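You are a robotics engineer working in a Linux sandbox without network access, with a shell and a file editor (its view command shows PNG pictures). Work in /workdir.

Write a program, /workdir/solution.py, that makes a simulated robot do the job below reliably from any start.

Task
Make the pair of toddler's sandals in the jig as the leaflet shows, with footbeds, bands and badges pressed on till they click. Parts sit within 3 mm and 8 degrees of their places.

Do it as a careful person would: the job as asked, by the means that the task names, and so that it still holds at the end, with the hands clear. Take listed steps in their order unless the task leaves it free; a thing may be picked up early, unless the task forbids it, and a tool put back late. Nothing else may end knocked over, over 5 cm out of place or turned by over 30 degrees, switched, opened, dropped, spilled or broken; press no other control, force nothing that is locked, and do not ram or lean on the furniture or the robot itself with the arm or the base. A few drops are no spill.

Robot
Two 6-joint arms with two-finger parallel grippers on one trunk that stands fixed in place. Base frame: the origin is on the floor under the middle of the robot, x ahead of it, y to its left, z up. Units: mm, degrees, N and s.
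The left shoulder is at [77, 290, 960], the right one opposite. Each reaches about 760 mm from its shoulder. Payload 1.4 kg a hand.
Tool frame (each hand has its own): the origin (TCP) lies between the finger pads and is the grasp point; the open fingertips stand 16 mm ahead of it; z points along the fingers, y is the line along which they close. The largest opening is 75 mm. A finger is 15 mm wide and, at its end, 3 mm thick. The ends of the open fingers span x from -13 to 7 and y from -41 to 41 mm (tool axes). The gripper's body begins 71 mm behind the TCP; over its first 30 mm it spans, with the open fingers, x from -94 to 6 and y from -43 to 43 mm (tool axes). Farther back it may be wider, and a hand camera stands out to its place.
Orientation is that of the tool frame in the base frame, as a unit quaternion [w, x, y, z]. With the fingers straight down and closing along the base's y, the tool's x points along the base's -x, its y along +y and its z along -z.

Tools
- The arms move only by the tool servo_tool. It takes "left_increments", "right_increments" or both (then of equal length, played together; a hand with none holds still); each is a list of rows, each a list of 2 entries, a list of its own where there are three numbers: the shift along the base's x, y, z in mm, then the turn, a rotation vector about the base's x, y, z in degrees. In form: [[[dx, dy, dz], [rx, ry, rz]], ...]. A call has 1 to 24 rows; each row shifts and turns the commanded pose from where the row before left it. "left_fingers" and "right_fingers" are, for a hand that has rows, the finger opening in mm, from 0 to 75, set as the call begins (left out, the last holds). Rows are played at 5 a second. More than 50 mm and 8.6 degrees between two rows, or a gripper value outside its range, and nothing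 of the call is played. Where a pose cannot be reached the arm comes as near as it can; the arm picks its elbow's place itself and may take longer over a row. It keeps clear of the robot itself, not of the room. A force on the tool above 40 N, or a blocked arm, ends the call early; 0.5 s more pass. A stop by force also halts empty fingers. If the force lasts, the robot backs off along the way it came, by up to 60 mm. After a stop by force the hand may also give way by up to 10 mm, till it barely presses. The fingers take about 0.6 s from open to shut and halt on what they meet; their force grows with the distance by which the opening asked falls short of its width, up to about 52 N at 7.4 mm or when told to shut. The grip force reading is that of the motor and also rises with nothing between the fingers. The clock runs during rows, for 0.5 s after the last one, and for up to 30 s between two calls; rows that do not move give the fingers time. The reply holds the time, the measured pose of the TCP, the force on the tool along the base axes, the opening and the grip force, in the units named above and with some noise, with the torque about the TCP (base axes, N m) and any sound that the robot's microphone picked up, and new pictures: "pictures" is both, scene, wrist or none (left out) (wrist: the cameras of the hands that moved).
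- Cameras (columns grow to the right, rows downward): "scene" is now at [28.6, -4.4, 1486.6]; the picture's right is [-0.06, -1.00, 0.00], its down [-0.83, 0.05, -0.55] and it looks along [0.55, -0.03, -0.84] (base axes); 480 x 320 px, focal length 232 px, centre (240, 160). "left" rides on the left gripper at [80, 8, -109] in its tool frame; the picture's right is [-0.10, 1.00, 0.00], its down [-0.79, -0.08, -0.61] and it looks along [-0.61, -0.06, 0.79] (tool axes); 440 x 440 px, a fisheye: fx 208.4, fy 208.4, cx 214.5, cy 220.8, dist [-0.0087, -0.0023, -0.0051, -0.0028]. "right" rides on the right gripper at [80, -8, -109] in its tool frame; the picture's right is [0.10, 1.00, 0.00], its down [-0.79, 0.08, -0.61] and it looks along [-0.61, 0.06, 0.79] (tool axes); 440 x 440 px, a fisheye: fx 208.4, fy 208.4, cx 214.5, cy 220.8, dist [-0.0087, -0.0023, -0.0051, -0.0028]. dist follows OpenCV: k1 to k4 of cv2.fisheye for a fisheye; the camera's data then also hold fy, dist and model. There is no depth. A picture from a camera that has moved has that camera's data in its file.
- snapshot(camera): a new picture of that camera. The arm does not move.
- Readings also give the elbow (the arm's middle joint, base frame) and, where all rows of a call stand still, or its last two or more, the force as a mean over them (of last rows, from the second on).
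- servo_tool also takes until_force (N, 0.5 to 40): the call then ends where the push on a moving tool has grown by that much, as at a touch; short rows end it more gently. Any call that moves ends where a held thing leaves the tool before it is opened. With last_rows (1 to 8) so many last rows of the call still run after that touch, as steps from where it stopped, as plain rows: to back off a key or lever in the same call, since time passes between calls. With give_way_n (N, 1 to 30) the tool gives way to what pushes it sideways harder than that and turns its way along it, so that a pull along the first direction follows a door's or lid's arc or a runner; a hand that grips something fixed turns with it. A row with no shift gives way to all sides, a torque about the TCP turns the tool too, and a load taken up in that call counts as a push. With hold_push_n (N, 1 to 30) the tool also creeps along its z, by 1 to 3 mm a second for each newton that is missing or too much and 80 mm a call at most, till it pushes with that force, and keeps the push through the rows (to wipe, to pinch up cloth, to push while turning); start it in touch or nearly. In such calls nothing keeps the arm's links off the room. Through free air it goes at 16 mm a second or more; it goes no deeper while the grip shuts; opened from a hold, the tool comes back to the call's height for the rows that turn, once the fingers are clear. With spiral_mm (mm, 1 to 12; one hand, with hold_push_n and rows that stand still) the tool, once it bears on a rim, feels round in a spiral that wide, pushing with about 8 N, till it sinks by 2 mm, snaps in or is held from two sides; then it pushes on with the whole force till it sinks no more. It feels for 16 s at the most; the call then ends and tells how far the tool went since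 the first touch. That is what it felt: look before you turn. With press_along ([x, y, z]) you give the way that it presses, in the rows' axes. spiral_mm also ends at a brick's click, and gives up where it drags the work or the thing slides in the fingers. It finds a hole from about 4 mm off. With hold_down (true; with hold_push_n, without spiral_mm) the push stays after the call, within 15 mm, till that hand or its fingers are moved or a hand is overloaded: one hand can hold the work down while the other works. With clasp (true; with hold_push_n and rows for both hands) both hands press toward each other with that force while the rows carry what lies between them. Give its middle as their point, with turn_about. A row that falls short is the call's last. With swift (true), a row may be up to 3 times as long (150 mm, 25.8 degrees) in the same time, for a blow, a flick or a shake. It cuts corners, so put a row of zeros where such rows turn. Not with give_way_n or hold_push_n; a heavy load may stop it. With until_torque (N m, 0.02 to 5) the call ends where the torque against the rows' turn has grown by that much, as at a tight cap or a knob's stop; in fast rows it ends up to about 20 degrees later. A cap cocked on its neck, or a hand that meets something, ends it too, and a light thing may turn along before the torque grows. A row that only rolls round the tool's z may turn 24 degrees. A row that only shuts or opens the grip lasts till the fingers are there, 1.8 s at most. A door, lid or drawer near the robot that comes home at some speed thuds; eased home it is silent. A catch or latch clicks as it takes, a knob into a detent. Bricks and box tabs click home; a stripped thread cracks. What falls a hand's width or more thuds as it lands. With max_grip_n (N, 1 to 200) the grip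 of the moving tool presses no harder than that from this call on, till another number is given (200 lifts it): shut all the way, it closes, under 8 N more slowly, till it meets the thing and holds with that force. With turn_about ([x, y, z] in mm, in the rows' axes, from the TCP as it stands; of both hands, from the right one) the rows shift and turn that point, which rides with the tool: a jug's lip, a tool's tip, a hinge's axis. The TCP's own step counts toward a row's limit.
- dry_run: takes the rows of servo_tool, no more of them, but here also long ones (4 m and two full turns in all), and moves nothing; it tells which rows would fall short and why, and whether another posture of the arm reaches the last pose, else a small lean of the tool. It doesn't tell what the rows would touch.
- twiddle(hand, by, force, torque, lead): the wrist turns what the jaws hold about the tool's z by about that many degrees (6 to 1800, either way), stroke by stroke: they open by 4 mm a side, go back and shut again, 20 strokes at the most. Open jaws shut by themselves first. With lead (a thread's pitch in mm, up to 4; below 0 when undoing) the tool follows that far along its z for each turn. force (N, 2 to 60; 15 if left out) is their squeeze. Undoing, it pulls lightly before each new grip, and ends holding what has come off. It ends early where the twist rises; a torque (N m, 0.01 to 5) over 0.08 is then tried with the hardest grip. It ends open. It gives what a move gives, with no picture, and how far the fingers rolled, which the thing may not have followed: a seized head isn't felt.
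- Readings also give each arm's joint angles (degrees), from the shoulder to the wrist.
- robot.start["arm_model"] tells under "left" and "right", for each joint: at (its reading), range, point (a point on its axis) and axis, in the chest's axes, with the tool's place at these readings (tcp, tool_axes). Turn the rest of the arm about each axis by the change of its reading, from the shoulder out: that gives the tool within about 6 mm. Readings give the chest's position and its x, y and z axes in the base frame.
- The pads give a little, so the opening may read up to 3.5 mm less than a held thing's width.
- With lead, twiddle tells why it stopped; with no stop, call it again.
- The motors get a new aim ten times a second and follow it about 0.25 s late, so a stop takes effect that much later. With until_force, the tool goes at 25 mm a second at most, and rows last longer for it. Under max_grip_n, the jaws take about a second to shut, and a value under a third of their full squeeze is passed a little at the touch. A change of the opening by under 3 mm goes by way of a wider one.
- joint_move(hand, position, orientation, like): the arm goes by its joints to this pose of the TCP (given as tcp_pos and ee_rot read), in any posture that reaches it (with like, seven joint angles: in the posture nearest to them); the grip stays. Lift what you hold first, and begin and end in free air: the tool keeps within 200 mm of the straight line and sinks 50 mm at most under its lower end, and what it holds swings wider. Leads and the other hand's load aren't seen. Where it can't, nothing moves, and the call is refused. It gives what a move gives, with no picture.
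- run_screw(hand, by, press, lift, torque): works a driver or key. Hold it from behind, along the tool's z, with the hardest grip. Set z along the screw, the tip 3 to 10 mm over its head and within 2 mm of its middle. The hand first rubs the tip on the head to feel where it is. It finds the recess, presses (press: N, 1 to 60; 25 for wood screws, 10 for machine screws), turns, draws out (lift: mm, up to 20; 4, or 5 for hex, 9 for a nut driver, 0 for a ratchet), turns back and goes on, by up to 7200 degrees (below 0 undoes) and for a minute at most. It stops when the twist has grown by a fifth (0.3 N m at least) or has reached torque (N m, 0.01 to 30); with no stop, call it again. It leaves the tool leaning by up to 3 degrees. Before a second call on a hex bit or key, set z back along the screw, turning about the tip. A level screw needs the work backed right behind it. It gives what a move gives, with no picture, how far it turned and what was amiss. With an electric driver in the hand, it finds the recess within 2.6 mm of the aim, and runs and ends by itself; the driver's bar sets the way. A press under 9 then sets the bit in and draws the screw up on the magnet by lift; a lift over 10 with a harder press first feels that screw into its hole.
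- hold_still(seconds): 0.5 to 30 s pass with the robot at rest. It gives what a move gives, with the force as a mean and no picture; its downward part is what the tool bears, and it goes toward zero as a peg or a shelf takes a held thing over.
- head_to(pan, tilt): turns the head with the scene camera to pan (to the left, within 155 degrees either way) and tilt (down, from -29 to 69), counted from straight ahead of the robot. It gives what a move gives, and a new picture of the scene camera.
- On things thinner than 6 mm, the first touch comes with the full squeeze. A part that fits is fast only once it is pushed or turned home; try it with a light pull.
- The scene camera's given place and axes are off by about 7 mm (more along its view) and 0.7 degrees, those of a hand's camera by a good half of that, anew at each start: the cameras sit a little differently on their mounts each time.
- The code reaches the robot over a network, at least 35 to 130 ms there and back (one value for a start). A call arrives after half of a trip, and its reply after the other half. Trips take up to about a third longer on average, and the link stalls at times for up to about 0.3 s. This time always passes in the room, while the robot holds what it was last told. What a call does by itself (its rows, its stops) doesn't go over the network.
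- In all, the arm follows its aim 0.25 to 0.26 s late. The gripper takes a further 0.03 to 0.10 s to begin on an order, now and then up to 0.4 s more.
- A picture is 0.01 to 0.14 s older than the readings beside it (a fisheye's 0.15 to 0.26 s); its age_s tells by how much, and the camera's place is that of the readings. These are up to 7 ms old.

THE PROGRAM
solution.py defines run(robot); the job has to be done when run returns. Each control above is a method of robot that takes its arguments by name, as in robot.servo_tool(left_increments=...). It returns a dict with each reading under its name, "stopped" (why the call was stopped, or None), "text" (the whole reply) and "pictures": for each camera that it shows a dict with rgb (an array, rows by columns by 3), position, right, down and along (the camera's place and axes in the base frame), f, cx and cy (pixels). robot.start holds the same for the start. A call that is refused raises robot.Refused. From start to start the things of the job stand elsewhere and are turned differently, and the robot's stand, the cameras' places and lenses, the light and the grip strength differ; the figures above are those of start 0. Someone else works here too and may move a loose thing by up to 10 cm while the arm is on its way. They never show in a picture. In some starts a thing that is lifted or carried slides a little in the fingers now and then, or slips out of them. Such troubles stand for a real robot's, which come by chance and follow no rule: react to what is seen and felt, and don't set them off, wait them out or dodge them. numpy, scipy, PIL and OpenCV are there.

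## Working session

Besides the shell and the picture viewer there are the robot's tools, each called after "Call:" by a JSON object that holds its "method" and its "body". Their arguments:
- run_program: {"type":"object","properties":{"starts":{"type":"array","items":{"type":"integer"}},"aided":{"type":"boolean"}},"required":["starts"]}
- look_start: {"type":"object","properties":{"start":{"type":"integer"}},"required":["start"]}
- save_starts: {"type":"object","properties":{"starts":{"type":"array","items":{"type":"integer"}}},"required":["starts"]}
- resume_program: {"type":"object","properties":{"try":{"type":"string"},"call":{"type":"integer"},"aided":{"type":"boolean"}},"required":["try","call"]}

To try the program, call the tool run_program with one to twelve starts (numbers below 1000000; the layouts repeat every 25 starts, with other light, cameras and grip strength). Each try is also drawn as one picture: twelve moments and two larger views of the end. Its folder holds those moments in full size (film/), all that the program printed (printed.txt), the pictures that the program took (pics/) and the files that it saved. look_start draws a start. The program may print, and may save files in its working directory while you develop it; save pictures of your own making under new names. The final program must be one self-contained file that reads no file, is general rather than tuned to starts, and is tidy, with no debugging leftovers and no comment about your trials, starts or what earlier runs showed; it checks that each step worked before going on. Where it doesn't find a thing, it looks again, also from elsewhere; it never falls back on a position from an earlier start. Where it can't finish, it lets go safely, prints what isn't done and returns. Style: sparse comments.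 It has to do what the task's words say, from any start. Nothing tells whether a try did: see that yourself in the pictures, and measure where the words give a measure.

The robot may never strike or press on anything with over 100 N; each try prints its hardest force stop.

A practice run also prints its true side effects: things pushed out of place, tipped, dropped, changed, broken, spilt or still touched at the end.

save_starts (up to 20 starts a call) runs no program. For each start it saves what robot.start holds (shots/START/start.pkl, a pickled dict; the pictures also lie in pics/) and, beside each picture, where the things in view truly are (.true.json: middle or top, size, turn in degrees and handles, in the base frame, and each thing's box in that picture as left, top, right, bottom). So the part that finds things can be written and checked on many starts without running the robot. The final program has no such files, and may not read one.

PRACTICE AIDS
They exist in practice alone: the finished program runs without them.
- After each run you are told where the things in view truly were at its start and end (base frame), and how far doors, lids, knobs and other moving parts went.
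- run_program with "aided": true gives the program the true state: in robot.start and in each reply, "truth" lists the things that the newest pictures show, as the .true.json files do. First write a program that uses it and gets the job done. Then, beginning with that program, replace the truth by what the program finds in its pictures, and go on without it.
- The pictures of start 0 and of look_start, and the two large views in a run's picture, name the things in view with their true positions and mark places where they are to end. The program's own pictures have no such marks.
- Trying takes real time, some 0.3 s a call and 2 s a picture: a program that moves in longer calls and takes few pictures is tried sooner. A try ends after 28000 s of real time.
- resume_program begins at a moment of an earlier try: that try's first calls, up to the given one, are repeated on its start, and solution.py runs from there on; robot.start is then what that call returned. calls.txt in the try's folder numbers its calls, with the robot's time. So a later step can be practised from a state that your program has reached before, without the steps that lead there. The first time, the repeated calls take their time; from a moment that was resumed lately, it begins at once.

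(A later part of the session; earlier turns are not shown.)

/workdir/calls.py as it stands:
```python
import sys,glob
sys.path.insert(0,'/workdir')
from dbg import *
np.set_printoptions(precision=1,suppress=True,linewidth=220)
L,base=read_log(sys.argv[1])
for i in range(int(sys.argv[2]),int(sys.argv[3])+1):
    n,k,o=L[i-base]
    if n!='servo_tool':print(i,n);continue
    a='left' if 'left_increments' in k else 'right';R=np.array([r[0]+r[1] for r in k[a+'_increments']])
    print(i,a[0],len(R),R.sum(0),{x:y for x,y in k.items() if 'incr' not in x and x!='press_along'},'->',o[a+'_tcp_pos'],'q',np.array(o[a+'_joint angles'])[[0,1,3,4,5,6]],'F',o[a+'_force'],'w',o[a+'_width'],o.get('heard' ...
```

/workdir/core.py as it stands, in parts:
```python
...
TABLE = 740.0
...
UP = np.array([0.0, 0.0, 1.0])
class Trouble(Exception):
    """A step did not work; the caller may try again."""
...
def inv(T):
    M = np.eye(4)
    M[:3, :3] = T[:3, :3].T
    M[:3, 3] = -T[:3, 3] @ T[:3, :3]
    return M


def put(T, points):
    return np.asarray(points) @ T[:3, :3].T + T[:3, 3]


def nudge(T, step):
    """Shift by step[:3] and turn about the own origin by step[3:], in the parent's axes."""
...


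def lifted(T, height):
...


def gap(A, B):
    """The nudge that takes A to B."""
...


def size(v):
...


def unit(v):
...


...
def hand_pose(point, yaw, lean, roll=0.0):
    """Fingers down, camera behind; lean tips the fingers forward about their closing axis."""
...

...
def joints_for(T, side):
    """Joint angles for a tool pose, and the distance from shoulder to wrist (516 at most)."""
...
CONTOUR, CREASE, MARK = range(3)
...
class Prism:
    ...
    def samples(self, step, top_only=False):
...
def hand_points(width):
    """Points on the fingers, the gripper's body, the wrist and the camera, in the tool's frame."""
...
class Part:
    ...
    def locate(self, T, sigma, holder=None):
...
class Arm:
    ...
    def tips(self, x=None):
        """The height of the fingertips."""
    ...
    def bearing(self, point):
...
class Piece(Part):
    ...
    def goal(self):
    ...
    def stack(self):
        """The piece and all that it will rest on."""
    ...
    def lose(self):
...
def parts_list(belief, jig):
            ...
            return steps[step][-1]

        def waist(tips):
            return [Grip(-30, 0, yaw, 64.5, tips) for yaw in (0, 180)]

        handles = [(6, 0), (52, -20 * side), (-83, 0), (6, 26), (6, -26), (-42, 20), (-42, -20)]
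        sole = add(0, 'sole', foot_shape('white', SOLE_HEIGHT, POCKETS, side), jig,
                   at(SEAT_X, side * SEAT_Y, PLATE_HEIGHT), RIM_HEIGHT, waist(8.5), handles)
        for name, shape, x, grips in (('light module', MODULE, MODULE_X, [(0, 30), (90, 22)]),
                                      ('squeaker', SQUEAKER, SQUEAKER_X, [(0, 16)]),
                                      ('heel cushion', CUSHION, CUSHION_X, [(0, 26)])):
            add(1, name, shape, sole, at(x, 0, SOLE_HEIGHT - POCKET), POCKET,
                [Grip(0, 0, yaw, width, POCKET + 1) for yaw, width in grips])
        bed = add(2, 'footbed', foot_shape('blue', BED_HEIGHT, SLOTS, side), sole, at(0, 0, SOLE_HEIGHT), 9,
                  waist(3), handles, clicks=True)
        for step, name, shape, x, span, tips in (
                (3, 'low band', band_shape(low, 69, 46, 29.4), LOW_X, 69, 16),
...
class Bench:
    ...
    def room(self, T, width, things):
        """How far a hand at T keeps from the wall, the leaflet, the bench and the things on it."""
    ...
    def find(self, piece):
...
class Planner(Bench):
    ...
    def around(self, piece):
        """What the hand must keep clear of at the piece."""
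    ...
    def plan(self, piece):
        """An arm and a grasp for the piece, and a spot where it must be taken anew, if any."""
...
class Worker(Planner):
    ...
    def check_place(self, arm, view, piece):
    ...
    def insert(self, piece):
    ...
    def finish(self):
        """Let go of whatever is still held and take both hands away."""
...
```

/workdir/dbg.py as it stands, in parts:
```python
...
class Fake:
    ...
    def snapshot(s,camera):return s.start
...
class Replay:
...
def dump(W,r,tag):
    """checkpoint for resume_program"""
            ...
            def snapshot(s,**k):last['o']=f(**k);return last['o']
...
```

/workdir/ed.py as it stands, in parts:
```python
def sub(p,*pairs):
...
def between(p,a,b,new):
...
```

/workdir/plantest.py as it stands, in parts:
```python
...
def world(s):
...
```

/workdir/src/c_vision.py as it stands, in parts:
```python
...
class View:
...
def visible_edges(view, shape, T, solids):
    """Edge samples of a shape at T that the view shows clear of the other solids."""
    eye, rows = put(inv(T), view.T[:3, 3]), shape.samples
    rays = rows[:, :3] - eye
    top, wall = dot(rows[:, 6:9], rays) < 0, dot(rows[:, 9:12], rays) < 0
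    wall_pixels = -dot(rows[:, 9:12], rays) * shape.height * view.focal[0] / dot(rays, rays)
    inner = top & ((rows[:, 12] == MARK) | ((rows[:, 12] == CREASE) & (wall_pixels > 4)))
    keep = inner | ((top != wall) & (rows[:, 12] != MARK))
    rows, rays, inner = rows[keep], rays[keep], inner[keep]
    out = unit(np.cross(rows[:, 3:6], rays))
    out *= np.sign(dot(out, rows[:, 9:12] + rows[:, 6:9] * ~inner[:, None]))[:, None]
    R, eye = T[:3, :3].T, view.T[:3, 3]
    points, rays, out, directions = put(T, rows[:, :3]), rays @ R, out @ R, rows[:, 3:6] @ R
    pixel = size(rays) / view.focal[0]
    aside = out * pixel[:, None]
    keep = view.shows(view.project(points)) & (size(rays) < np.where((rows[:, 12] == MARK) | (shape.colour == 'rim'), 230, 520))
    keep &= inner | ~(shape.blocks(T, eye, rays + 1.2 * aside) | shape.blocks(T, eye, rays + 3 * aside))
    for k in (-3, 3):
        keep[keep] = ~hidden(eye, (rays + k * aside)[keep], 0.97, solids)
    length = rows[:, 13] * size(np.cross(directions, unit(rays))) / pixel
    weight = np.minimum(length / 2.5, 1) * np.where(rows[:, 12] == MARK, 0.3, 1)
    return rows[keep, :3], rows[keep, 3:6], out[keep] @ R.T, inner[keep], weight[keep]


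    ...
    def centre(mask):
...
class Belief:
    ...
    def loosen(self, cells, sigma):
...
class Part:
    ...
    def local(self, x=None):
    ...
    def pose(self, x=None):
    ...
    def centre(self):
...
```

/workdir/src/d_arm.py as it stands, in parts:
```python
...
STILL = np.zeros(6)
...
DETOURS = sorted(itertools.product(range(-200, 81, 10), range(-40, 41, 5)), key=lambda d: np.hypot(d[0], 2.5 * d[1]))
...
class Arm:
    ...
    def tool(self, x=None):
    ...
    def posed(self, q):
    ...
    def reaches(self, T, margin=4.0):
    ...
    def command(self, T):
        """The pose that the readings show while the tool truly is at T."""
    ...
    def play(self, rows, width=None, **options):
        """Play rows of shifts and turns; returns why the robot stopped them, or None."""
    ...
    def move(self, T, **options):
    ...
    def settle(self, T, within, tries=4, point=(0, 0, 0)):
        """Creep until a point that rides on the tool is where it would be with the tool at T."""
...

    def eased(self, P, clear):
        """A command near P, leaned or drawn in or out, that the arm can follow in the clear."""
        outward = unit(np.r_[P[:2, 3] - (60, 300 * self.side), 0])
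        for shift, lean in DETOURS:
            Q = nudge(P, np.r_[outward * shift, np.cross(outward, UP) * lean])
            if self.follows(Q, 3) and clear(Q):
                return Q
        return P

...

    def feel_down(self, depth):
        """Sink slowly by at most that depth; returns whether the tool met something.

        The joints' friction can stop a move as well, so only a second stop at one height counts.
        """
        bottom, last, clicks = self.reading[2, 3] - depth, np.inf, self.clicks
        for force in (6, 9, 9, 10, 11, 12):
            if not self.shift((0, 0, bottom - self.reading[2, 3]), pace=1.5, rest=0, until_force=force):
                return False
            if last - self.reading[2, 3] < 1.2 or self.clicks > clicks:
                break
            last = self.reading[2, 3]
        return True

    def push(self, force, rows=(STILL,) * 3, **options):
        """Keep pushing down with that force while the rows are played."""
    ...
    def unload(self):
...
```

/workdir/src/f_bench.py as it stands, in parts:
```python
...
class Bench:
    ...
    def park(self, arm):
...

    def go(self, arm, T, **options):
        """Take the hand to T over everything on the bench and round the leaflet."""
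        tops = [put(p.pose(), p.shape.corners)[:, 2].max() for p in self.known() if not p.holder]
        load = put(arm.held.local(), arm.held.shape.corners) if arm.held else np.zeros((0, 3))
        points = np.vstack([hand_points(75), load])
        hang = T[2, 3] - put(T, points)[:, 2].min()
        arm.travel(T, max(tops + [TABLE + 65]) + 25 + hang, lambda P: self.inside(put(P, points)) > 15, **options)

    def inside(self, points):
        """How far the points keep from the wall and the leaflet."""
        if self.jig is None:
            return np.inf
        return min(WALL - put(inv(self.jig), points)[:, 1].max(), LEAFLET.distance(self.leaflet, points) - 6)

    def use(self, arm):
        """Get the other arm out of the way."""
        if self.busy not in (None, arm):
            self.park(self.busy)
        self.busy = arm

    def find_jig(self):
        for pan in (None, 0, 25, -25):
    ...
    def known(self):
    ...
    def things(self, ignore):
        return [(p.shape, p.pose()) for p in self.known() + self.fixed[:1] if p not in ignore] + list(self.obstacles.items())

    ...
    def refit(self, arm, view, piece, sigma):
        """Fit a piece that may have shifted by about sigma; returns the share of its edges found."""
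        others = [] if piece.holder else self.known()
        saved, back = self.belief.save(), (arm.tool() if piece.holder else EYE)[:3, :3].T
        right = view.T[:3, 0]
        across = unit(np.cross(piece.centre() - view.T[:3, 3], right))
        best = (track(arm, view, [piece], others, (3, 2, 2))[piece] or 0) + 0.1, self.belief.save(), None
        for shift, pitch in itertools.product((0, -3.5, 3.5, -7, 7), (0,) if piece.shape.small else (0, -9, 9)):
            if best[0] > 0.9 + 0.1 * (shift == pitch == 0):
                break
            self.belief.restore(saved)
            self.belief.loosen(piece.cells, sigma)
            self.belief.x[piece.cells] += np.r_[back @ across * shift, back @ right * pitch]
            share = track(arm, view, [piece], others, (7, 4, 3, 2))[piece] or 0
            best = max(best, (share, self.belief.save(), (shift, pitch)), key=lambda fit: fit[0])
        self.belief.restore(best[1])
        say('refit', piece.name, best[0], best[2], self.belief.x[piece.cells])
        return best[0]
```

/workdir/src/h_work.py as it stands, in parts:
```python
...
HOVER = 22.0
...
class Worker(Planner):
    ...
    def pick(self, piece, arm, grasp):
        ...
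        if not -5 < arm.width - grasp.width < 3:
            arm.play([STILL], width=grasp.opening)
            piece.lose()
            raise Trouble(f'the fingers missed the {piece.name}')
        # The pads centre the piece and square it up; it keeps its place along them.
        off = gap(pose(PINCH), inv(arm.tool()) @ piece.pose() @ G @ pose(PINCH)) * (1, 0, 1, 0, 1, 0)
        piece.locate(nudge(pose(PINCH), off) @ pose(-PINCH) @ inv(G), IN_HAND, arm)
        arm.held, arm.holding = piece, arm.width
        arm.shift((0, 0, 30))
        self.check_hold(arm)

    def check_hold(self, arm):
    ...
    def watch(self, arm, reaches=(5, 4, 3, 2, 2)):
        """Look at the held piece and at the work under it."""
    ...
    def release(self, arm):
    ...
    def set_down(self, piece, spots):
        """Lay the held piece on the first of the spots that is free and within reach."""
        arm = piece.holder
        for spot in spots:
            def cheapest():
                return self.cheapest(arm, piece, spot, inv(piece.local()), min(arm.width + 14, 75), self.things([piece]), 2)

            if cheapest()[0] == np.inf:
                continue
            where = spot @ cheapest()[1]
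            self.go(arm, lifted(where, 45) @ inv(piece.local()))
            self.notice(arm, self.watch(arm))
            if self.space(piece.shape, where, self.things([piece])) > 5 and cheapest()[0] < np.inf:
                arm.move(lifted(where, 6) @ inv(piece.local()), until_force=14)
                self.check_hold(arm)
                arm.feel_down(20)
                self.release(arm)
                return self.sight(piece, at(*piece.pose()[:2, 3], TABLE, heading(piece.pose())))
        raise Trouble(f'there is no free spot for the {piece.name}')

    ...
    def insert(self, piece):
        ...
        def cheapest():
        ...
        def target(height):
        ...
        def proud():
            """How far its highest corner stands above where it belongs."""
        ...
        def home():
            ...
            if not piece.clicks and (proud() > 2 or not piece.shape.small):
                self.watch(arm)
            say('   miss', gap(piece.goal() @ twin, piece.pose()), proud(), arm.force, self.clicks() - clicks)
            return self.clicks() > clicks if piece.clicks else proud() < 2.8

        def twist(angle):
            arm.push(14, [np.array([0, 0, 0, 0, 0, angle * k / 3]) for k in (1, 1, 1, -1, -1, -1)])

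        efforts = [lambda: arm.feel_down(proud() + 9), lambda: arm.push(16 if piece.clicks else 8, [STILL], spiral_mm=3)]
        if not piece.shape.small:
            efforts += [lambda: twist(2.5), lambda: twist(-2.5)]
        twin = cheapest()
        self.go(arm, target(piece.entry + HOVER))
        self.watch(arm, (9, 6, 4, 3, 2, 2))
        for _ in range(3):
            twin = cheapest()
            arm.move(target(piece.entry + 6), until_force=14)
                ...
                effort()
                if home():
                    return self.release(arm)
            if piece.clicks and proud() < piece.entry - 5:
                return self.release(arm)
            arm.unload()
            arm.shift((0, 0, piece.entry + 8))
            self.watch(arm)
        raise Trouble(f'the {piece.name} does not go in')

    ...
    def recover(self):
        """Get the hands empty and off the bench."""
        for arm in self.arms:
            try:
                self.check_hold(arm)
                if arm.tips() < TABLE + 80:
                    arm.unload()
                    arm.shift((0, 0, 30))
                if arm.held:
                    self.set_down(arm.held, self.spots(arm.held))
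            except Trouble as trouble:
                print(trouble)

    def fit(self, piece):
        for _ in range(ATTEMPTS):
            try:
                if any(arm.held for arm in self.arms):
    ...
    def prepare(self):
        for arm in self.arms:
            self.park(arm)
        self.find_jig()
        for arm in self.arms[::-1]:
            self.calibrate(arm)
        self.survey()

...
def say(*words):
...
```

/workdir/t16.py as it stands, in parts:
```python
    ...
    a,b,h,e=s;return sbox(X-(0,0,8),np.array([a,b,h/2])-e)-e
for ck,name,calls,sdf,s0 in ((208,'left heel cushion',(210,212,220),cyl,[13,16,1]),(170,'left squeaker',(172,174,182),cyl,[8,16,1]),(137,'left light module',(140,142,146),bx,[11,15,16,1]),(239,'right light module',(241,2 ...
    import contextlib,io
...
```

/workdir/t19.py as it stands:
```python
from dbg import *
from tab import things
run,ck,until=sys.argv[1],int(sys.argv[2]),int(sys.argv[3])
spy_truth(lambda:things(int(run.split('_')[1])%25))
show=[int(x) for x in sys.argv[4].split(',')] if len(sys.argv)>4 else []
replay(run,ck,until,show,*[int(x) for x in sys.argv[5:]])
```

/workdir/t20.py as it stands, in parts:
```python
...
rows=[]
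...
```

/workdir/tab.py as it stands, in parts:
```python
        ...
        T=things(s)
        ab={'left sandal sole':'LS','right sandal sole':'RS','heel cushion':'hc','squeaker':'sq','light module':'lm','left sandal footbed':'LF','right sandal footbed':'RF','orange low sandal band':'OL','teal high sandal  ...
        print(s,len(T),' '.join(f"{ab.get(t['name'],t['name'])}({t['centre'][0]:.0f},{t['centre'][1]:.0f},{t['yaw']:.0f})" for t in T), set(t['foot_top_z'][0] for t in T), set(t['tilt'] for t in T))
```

```bash
cd /workdir
python3 - <<'E'
from ed import *
between('d_arm.py','    def eased(self','    def feel_down','''    def eased(self, T, rise, clear):
        """A pose near T at its safe height, leaned or drawn in or out till the arm can have it."""
        outward = unit(np.r_[T[:2, 3] - (60, 300 * self.side), 0])
        for shift, lean in DETOURS:
            P = nudge(T, np.r_[outward * shift, np.cross(outward, UP) * lean])
            P = lifted(P, rise(P))
            if self.reaches(P, 3) and clear(P):
                return P
        return lifted(T, rise(T))

    def travel(self, T, rise, clear, **options):
        """Up to the safe height, across in joint space, and down to T."""
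        last = self.joints(T)[0]
        count = int(max(np.abs(last - self.q).max() / 3, size(gap(self.tool(), T)[:3]) / 10)) + 1
        joints = np.linspace(self.q, last, count + 1)
        way = [self.eased(self.posed(q).tool(), rise, clear) for q in joints]
        for k, end in ((0, self.tool()), (-1, T)):
            way[k] = lifted(way[k], max(end[2, 3] - way[k][2, 3], 0))
        path = [self.reading] + [self.command(P) for P in way + [T]]
        steps = np.array([gap(A, B) for A, B in zip(path, path[1:])])
        # The first joint slows down before it stops, or its link would be thrown across the play.
        turn = np.r_[0, np.abs(np.diff(joints[:, 0])) / (0.5 + 0.4 * np.abs(joints[1:, 0] - last[0])), 0]
        time = np.r_[0, np.cumsum(np.max([size(steps[:, :3]) / (20 if self.held else 40), size(steps[:, 3:]) / 8, turn], axis=0))]
        places = np.interp(np.linspace(0, time[-1], int(time[-1]) + 2), time, np.arange(len(path)))
        path = [nudge(path[k], steps[k] * (place - k)) for place in places for k in [min(int(place), len(steps) - 1)]]
        stopped = self.play([gap(A, B) for A, B in zip(path, path[1:])] + [STILL] * 2, **options)
        if stopped:
            raise Trouble(f'the {self.name} arm was stopped on its way: {stopped}')

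''')
sub('d_arm.py','''    def feel_down(self, depth):''','''    def feel_down(self, depth, stray=np.inf):''',
'''        bottom, last, clicks = self.reading[2, 3] - depth, np.inf, self.clicks
''','''        start, last, clicks = self.reading[:3, 3], np.inf, self.clicks
''',
'''(0, 0, bottom - self.reading[2, 3])''','''(0, 0, start[2] - depth - self.reading[2, 3])''',
'''or self.clicks > clicks:''','''or self.clicks > clicks or size(self.reading[:2, 3] - start[:2]) > stray:''')
between('f_bench.py','    def go(self','    def inside(','''    def go(self, arm, T, **options):
        """Take the hand to T, round the leaflet; a load is carried low, a bare hand goes over everything."""
        load = put(arm.held.local(), arm.held.shape.samples[::4, :3]) if arm.held else np.zeros((0, 3))
        points = np.vstack([hand_points(round(arm.width) if arm.held else 75), load])
        things = self.things([arm.held])
        top = max([put(where, shape.corners)[:, 2].max() for shape, where in things] + [TABLE + 65])

        def rise(P):
            placed = put(P, points)
            if not arm.held:
                return max(top + 25 - placed[:, 2].min(), 0)
            return 20 + (relief[tuple(np.clip(np.int32(placed[:, :2].T / 5 + 200), 0, 399))] - placed[:, 2]).max()

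        relief = np.full((400, 400), TABLE)
        for shape, where in things if arm.held else ():
            corners = put(where, shape.corners)
            mask = cv2.fillConvexPoly(np.zeros((400, 400), np.uint8), cv2.convexHull(np.int32(corners[:, 1::-1] / 5 + 200)), 1)
            relief = np.maximum(relief, cv2.dilate(mask, cv2.getStructuringElement(cv2.MORPH_ELLIPSE, (11, 11))) * corners[:, 2].max())
        arm.travel(T, rise, lambda P: self.inside(put(P, points)) > 15, **options)

''')
sub('f_bench.py','''        if self.busy not in (None, arm):''','''        if self.busy not in (None, arm):''',
'''        return [(p.shape, p.pose()) for p in self.known() + self.fixed[:1] if p not in ignore]''','''        return [(p.shape, p.pose()) for p in self.known() + self.fixed[:1] if p not in ignore]''',
'''            self.belief.loosen(piece.cells, sigma)
''','''            # The outline of a small piece tells next to nothing of its tilt.
            self.belief.loosen(piece.cells, np.minimum(sigma, (9, 9, 9, 0.5, 0.5, 9)) if piece.shape.small else sigma)
''')
sub('c_vision.py','''    keep = inner | ((top != wall) & (rows[:, 12] != MARK))
''','''    keep = inner | ((top != wall) & (rows[:, 12] != MARK))
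    if shape.small:
        # A top face that is seen edge-on mirrors what lies behind it.
        keep &= (rows[:, 8] < 0.99) | (np.abs(unit(rays)[:, 2]) > 0.22)
''')
between('h_work.py','        efforts = [','        raise Trouble(f\'the {piece.name} does not go in','''        def centre():
            arm.settle(target(piece.entry + 3), 0.8, point=piece.local()[:3, 3])

        efforts = [lambda: arm.feel_down(proud() + 9, stray=2),
                   lambda: arm.push(16 if piece.clicks else 8, [STILL], spiral_mm=3)]
        if not piece.shape.small:
            efforts += [lambda: twist(2.5), lambda: twist(-2.5)]
        twin = cheapest()
        self.go(arm, target(piece.entry + HOVER))
        self.watch(arm, (9, 6, 4, 3, 2, 2))
        for _ in range(4):
            twin = cheapest()
            arm.move(target(piece.entry + 6), until_force=14)
            self.watch(arm)
            centre()
            say('   near', gap(piece.goal() @ twin, piece.pose()))
            for effort in efforts:
                if size(gap(piece.goal(), piece.pose())[:2]) > 2 and proud() > piece.entry - 3:
                    arm.unload()
                    centre()
                effort()
                if home():
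                    return self.release(arm)
            if piece.clicks and proud() < piece.entry - 5 and size(gap(piece.goal(), piece.pose())[:2]) < 2.5:
                return self.release(arm)
            arm.unload()
            arm.shift((0, 0, piece.entry + 8))
            self.watch(arm)
''')
sub('h_work.py','''        self.find_jig()
''','''        self.find_jig()
        self.park(self.arms[0])
''',
'''        arm.shift((0, 0, 30))
        self.check_hold(arm)''','''        arm.shift((0, 0, 22))
        self.check_hold(arm)''',
'''lifted(where, 45) @ inv(piece.local()))''','''lifted(where, 25) @ inv(piece.local()))''')
sub('h_work.py','''            except Trouble as trouble:
                print(trouble)
                self.recover()
''','''            except Trouble as trouble:
                print(trouble)
                self.recover()
                if 'sight' in str(trouble) and _ > 3:
                    break
''')
E
python3 build.py; (python3 plantest.py 0 1 2 5 7 8 9 10 11 12 13 14 15 16 17 18 19 20 21 22 23 24 > v/plan.txt 2>&1 &) ; sleep 1; grep -n "def drag" -A14 src/h_work.py
```

```text
120:    def drag(self, piece):
121-        arm, G, way, end = self.plan_drag(piece)
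122-        say('drag', piece.name, arm.name, way, end[:3, 3], heading(end), arm.joints(piece.pose() @ G)[0])
123-        self.approach(arm, piece, G, 30, 0)
124-        arm.settle(lifted(piece.pose() @ G, 6), 1.2)
125-        arm.feel_down(18)
126-        count = int(size(way) / 6)
127-        arm.push(5, [np.r_[way / count, 0, 0, 0]] * count)
128-        say('dragged', arm.force, arm.tips())
129-        arm.shift((0, 0, 35))
130-        piece.lose()
131-        piece.last_seen = put(end, piece.shape.middle)
132-
133-    def insert(self, piece):
134-        arm, clicks = piece.holder, self.clicks()
```

```bash
cd /workdir && cat > t21.py <<'E'
from plantest import *
class Kin:
    Refused=RuntimeError
    def __init__(s,W):s.W=W;s.n=0
    def servo_tool(s,**k):
        a=s.W.arms['right_increments' in k];P=a.reading;o=dict(a.reply);s.n+=1
        for r in k[a.name+'_increments']:
            assert size(np.array(r[0]))<=50 and size(np.array(r[1]))<=8.6
            P=nudge(P,np.r_[r[0],r[1]]);print('  ',np.round(P[:3,3]),np.round(joints_for(P,a.side)[0],1)) if s.show else 0
        x,y,z,w=Rotation.from_matrix(P[:3,:3]).as_quat();o.update({a.name+'_tcp_pos':P[:3,3],a.name+'_ee_rot':[w,x,y,z],'stopped':None,'text':''});return o
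W=world(3);r=Kin(W);r.show=False
for a in W.arms:a.robot=r
p=[p for p in W.pieces if p.name=='right high band'][0]
for q in W.pieces:
    if q is p:break
    q.locate(q.goal(),SEATED);q.done=True
arm,g,_=W.plan(p);t=time.time()
W.park(arm);G=W.cheapest(arm,p,p.pose(),g.T,g.opening,W.around(p))[1]@g.T;W.go(arm,lifted(p.pose()@G,22));p.locate(inv(G),IN_HAND,arm);arm.held=p;r.show=True
W.go(arm,lifted(p.goal()@W.cheapest(arm,p,p.goal(),G,75,W.things(p.stack()))[1],33)@G);print(time.time()-t,r.n)
E
python3 t21.py
```

```text
   [ 255. -219.  801.] [ 21.8   8.2 140.3  27.1  90.4   5.4]
   [ 273. -212.  804.] [ 21.5  11.2 135.6  28.8  90.5   6.7]
   [ 287. -207.  816.] [ 21.3  11.9 130.9  32.8  90.5   7.6]
   [ 305. -200.  818.] [ 21.   15.3 126.1  34.3  90.6   8.9]
   [ 319. -195.  818.] [ 20.8  18.  122.3  35.3  90.7   9.9]
   [ 325. -194.  837.] [ 20.7  16.6 118.9  40.   90.7  10.3]
   [ 337. -189.  846.] [ 20.5  18.2 114.5  42.9  90.8  11.2]
   [ 356. -183.  846.] [ 20.2  21.9 109.2  44.5  90.9  12.7]
   [ 375. -177.  846.] [ 19.9  25.7 103.6  46.3  91.   14.1]
   [ 394. -172.  847.] [19.6 29.5 97.7 48.4 91.1 15.7]
   [ 413. -166.  847.] [19.3 33.4 91.4 50.8 91.2 17.3]
   [ 419. -165.  864.] [19.1 33.4 87.2 54.9 91.2 17.8]
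   [ 424. -164.  882.] [19.  33.5 82.9 59.2 91.3 18.3]
   [ 431. -161.  869.] [19.  35.7 82.4 57.5 91.3 18.9]
   [ 431. -161.  849.] [19.1 37.  84.9 53.6 91.3 18.9]
   [ 431. -161.  849.] [19.1 37.  84.9 53.6 91.3 18.9]
   [ 431. -161.  849.] [19.1 37.  84.9 53.6 91.3 18.9]
0.16195917129516602 3
```

```bash
cd /workdir && cat > solution.py <<'E'
import sys; sys.path.insert(0,'/workdir')
from exp import *
def truth(r,arm,name):
    o=r.snapshot(camera=arm.name);return [(t['centre'],t['yaw'],t['tilt']) for t in o['truth'] if t['name']==name]
def stroke(W,r,p,name,local,lean,spin,width,way,force,depth=0):
    try:
        if p.base is None:W.find(p)
        arm=W.arms[p.side<0];point=put(p.pose(),local)
        T=hand_pose(point,arm.bearing(point),lean)@pose((0,0,-TIP),(0,0,spin));T=lifted(T,point[2]-put(T,TIP_CORNERS)[:,2].min());G=inv(p.pose())@T
        print('STROKE',p.name,local,lean,spin,width,way,force,'reach',arm.reaches(T),W.room(T,width,[]))
        W.use(arm);W.go(arm,lifted(T,25),width=width);W.check_place(arm,arm.snapshot(),p);print('  before',truth(r,arm,name))
        arm.settle(lifted(p.pose()@G,5),1.0);arm.feel_down(5+(depth or 12));print('  tips',arm.tips(),arm.force)
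        way=np.r_[way,0.];n=int(size(way)/6)
        if force:arm.push(force,[STILL]*3+[np.r_[way/n,0,0,0]]*n)
        else:arm.shift(way,pace=8)
        print('  after tips',arm.tips(),arm.force);arm.shift((0,0,35));print('  after',truth(r,arm,name))
        p.lose()
    except Trouble as e:print(e);W.recover()
@harness
def run(W,r):
    s=int(os.getcwd().split('start')[1]);P={p.name:p for p in W.pieces}
    if s==25:
        p=P['right footbed'];n='right sandal footbed'
        for lean,spin,width,f,way in((20,0,0,2,(-25,0)),(20,0,0,6,(-25,0)),(20,0,0,15,(-25,0)),(20,0,20,6,(-25,0)),(45,90,0,5,(-25,0)),(45,0,0,5,(25,0)),(45,0,0,5,(-25,0))):
            stroke(W,r,p,n,(5,0,14),lean,spin,width,way,f)
        stroke(W,r,P['left light module'],'light module',(0,0,16),45,90,0,(-30,0),3)
        stroke(W,r,P['left light module'],'light module',(0,0,16),20,0,0,(-30,0),3)
    elif s==50:
        p=P['left footbed'];n='left sandal footbed'
        near=min([(28,31,14),(28,-31,14)],key=lambda h:put(p.pose(),h)[0])
        stroke(W,r,p,n,near,50,90,0,(-40,0),4)
        stroke(W,r,p,n,near,45,-90,0,(-40,0),4)
        stroke(W,r,P['left sole'],'left sandal sole',(-62,0,18),25,0,0,(-60,0),0,4)
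        stroke(W,r,P['right footbed'],'right sandal footbed',(85,10,10),45,90,0,(-50,0),0,1)
        stroke(W,r,P['left light module'],'light module',(17,0,11),45,90,0,(-40,0),0,1)
    else:
        try:
            for p in W.pieces:
                if not p.done:dump(W,r,p.name);W.fit(p)
        except Trouble as e:print('GAVE UP',e)
        dump(W,r,'end');W.finish()
E
cat v/plan.txt; sleep 200; cat v/plan.txt; free -m
```

```text
0 5s worst 1s left sole: dragl(80,lean8) l34 | left light module: l45 | left footbed: dragl(130,lean62) l34 | left low band: l45 | left star badge: r45
1 10s worst 4s left sole: stagel12/64(351,670,140) l12 | left light module: dragl(130,lean62) l34 | right high band: dragr(130,lean62) stager12/60(381,70,0) l12
2 8s worst 2s right sole: dragr(130,lean35) stager12/64(380,-207,100) r12 | right footbed: stager12/64(421,-220,100) r12
5 11s worst 5s left sole: dragl(130,lean46) stagel28/64(431,300,100) l12 | left footbed: stagel20/64(461,330,-80) l20
0 5s worst 1s left sole: dragl(80,lean8) l34 | left light module: l45 | left footbed: dragl(130,lean62) l34 | left low band: l45 | left star badge: r45
1 10s worst 4s left sole: stagel12/64(351,670,140) l12 | left light module: dragl(130,lean62) l34 | right high band: dragr(130,lean62) stager12/60(381,70,0) l12
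2 8s worst 2s right sole: dragr(130,lean35) stager12/64(380,-207,100) r12 | right footbed: stager12/64(421,-220,100) r12
5 11s worst 5s left sole: dragl(130,lean46) stagel28/64(431,300,100) l12 | left footbed: stagel20/64(461,330,-80) l20
7 18s worst 5s left sole: dragl(40,lean8) stagel12/64(521,260,80) l12 | right sole: stager12/64(461,-340,100) r12 | left footbed: stagel12/64(401,140,60) l12 | left low band: FAIL | left high band: stagel-14/28(371,80,0) l12 | right high band: FAIL
8 8s worst 2s left heel cushion: FAIL | right footbed: stager20/64(521,-320,80) r12 | right low band: stager45/28(461,-260,60) r20 | left high band: stagel55/28(431,190,120) l28
9 8s worst 2s right sole: stager12/64(391,-340,80) r12 | left footbed: dragl(130,lean22) l12
10 6s worst 1s left sole: stagel12/64(451,270,80) l12 | right footbed: dragr(130,lean46) r12
11 23s worst 5s left sole: dragl(90,lean22) dragl(60,lean8) dragl(20,lean8) FAIL | right sole: stager12/64(371,-210,100) r12 | right light module: r45 | right high band: stager55/28(431,-210,60) r20
12 7s worst 4s right sole: stager12/64(351,-470,-120) r12
13 8s worst 2s left sole: dragl(130,lean22) stagel12/64(381,160,60) l12 | left high band: stagel4/60(411,130,160) l20
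14 17s worst 5s left sole: stagel20/64(451,110,-120) l12 | right sole: stager12/64(301,-520,40) r12 | left squeaker: FAIL | left low band: stagel12/69(391,80,140) l20 | left high band: stagel4/60(391,80,140) l12
15 4s worst 1s left high band: stagel12/28(321,40,80) r20
16 5s worst 1s left sole: dragl(130,lean8) l12
17 12s worst 4s left sole: stagel20/64(271,-150,80) r12 | right sole: stager12/64(301,-210,-80) l20
18 11s worst 4s left sole: stagel12/64(451,110,40) r20 | right sole: dragr(130,lean22) r12 | left heel cushion: l45 | right footbed: stager40/64(421,-430,-120) r12
19 6s worst 1s left low band: FAIL
20 6s worst 1s right footbed: stager28/64(471,-250,100) r12
21 9s worst 5s right sole: stager12/64(381,-160,-60) l20
22 5s worst 1s right sole: stager28/64(521,-240,100) r12
23 5s worst 1s left footbed: stagel20/64(441,220,-100) l12
24 6s worst 1s right sole: dragr(130,lean22) stager12/64(481,-320,80) r20 | left light module: stagel12/30(451,310,0) l45 | left low band: l45 | left high band: stagel34/28(451,280,40) l34 | right high band: dragr(130,lean55) r34 | left star badge: r45
               total        used        free      shared  buff/cache   available
Mem:            3984         336        3585          13         283        3647
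Swap:              0           0           0
```

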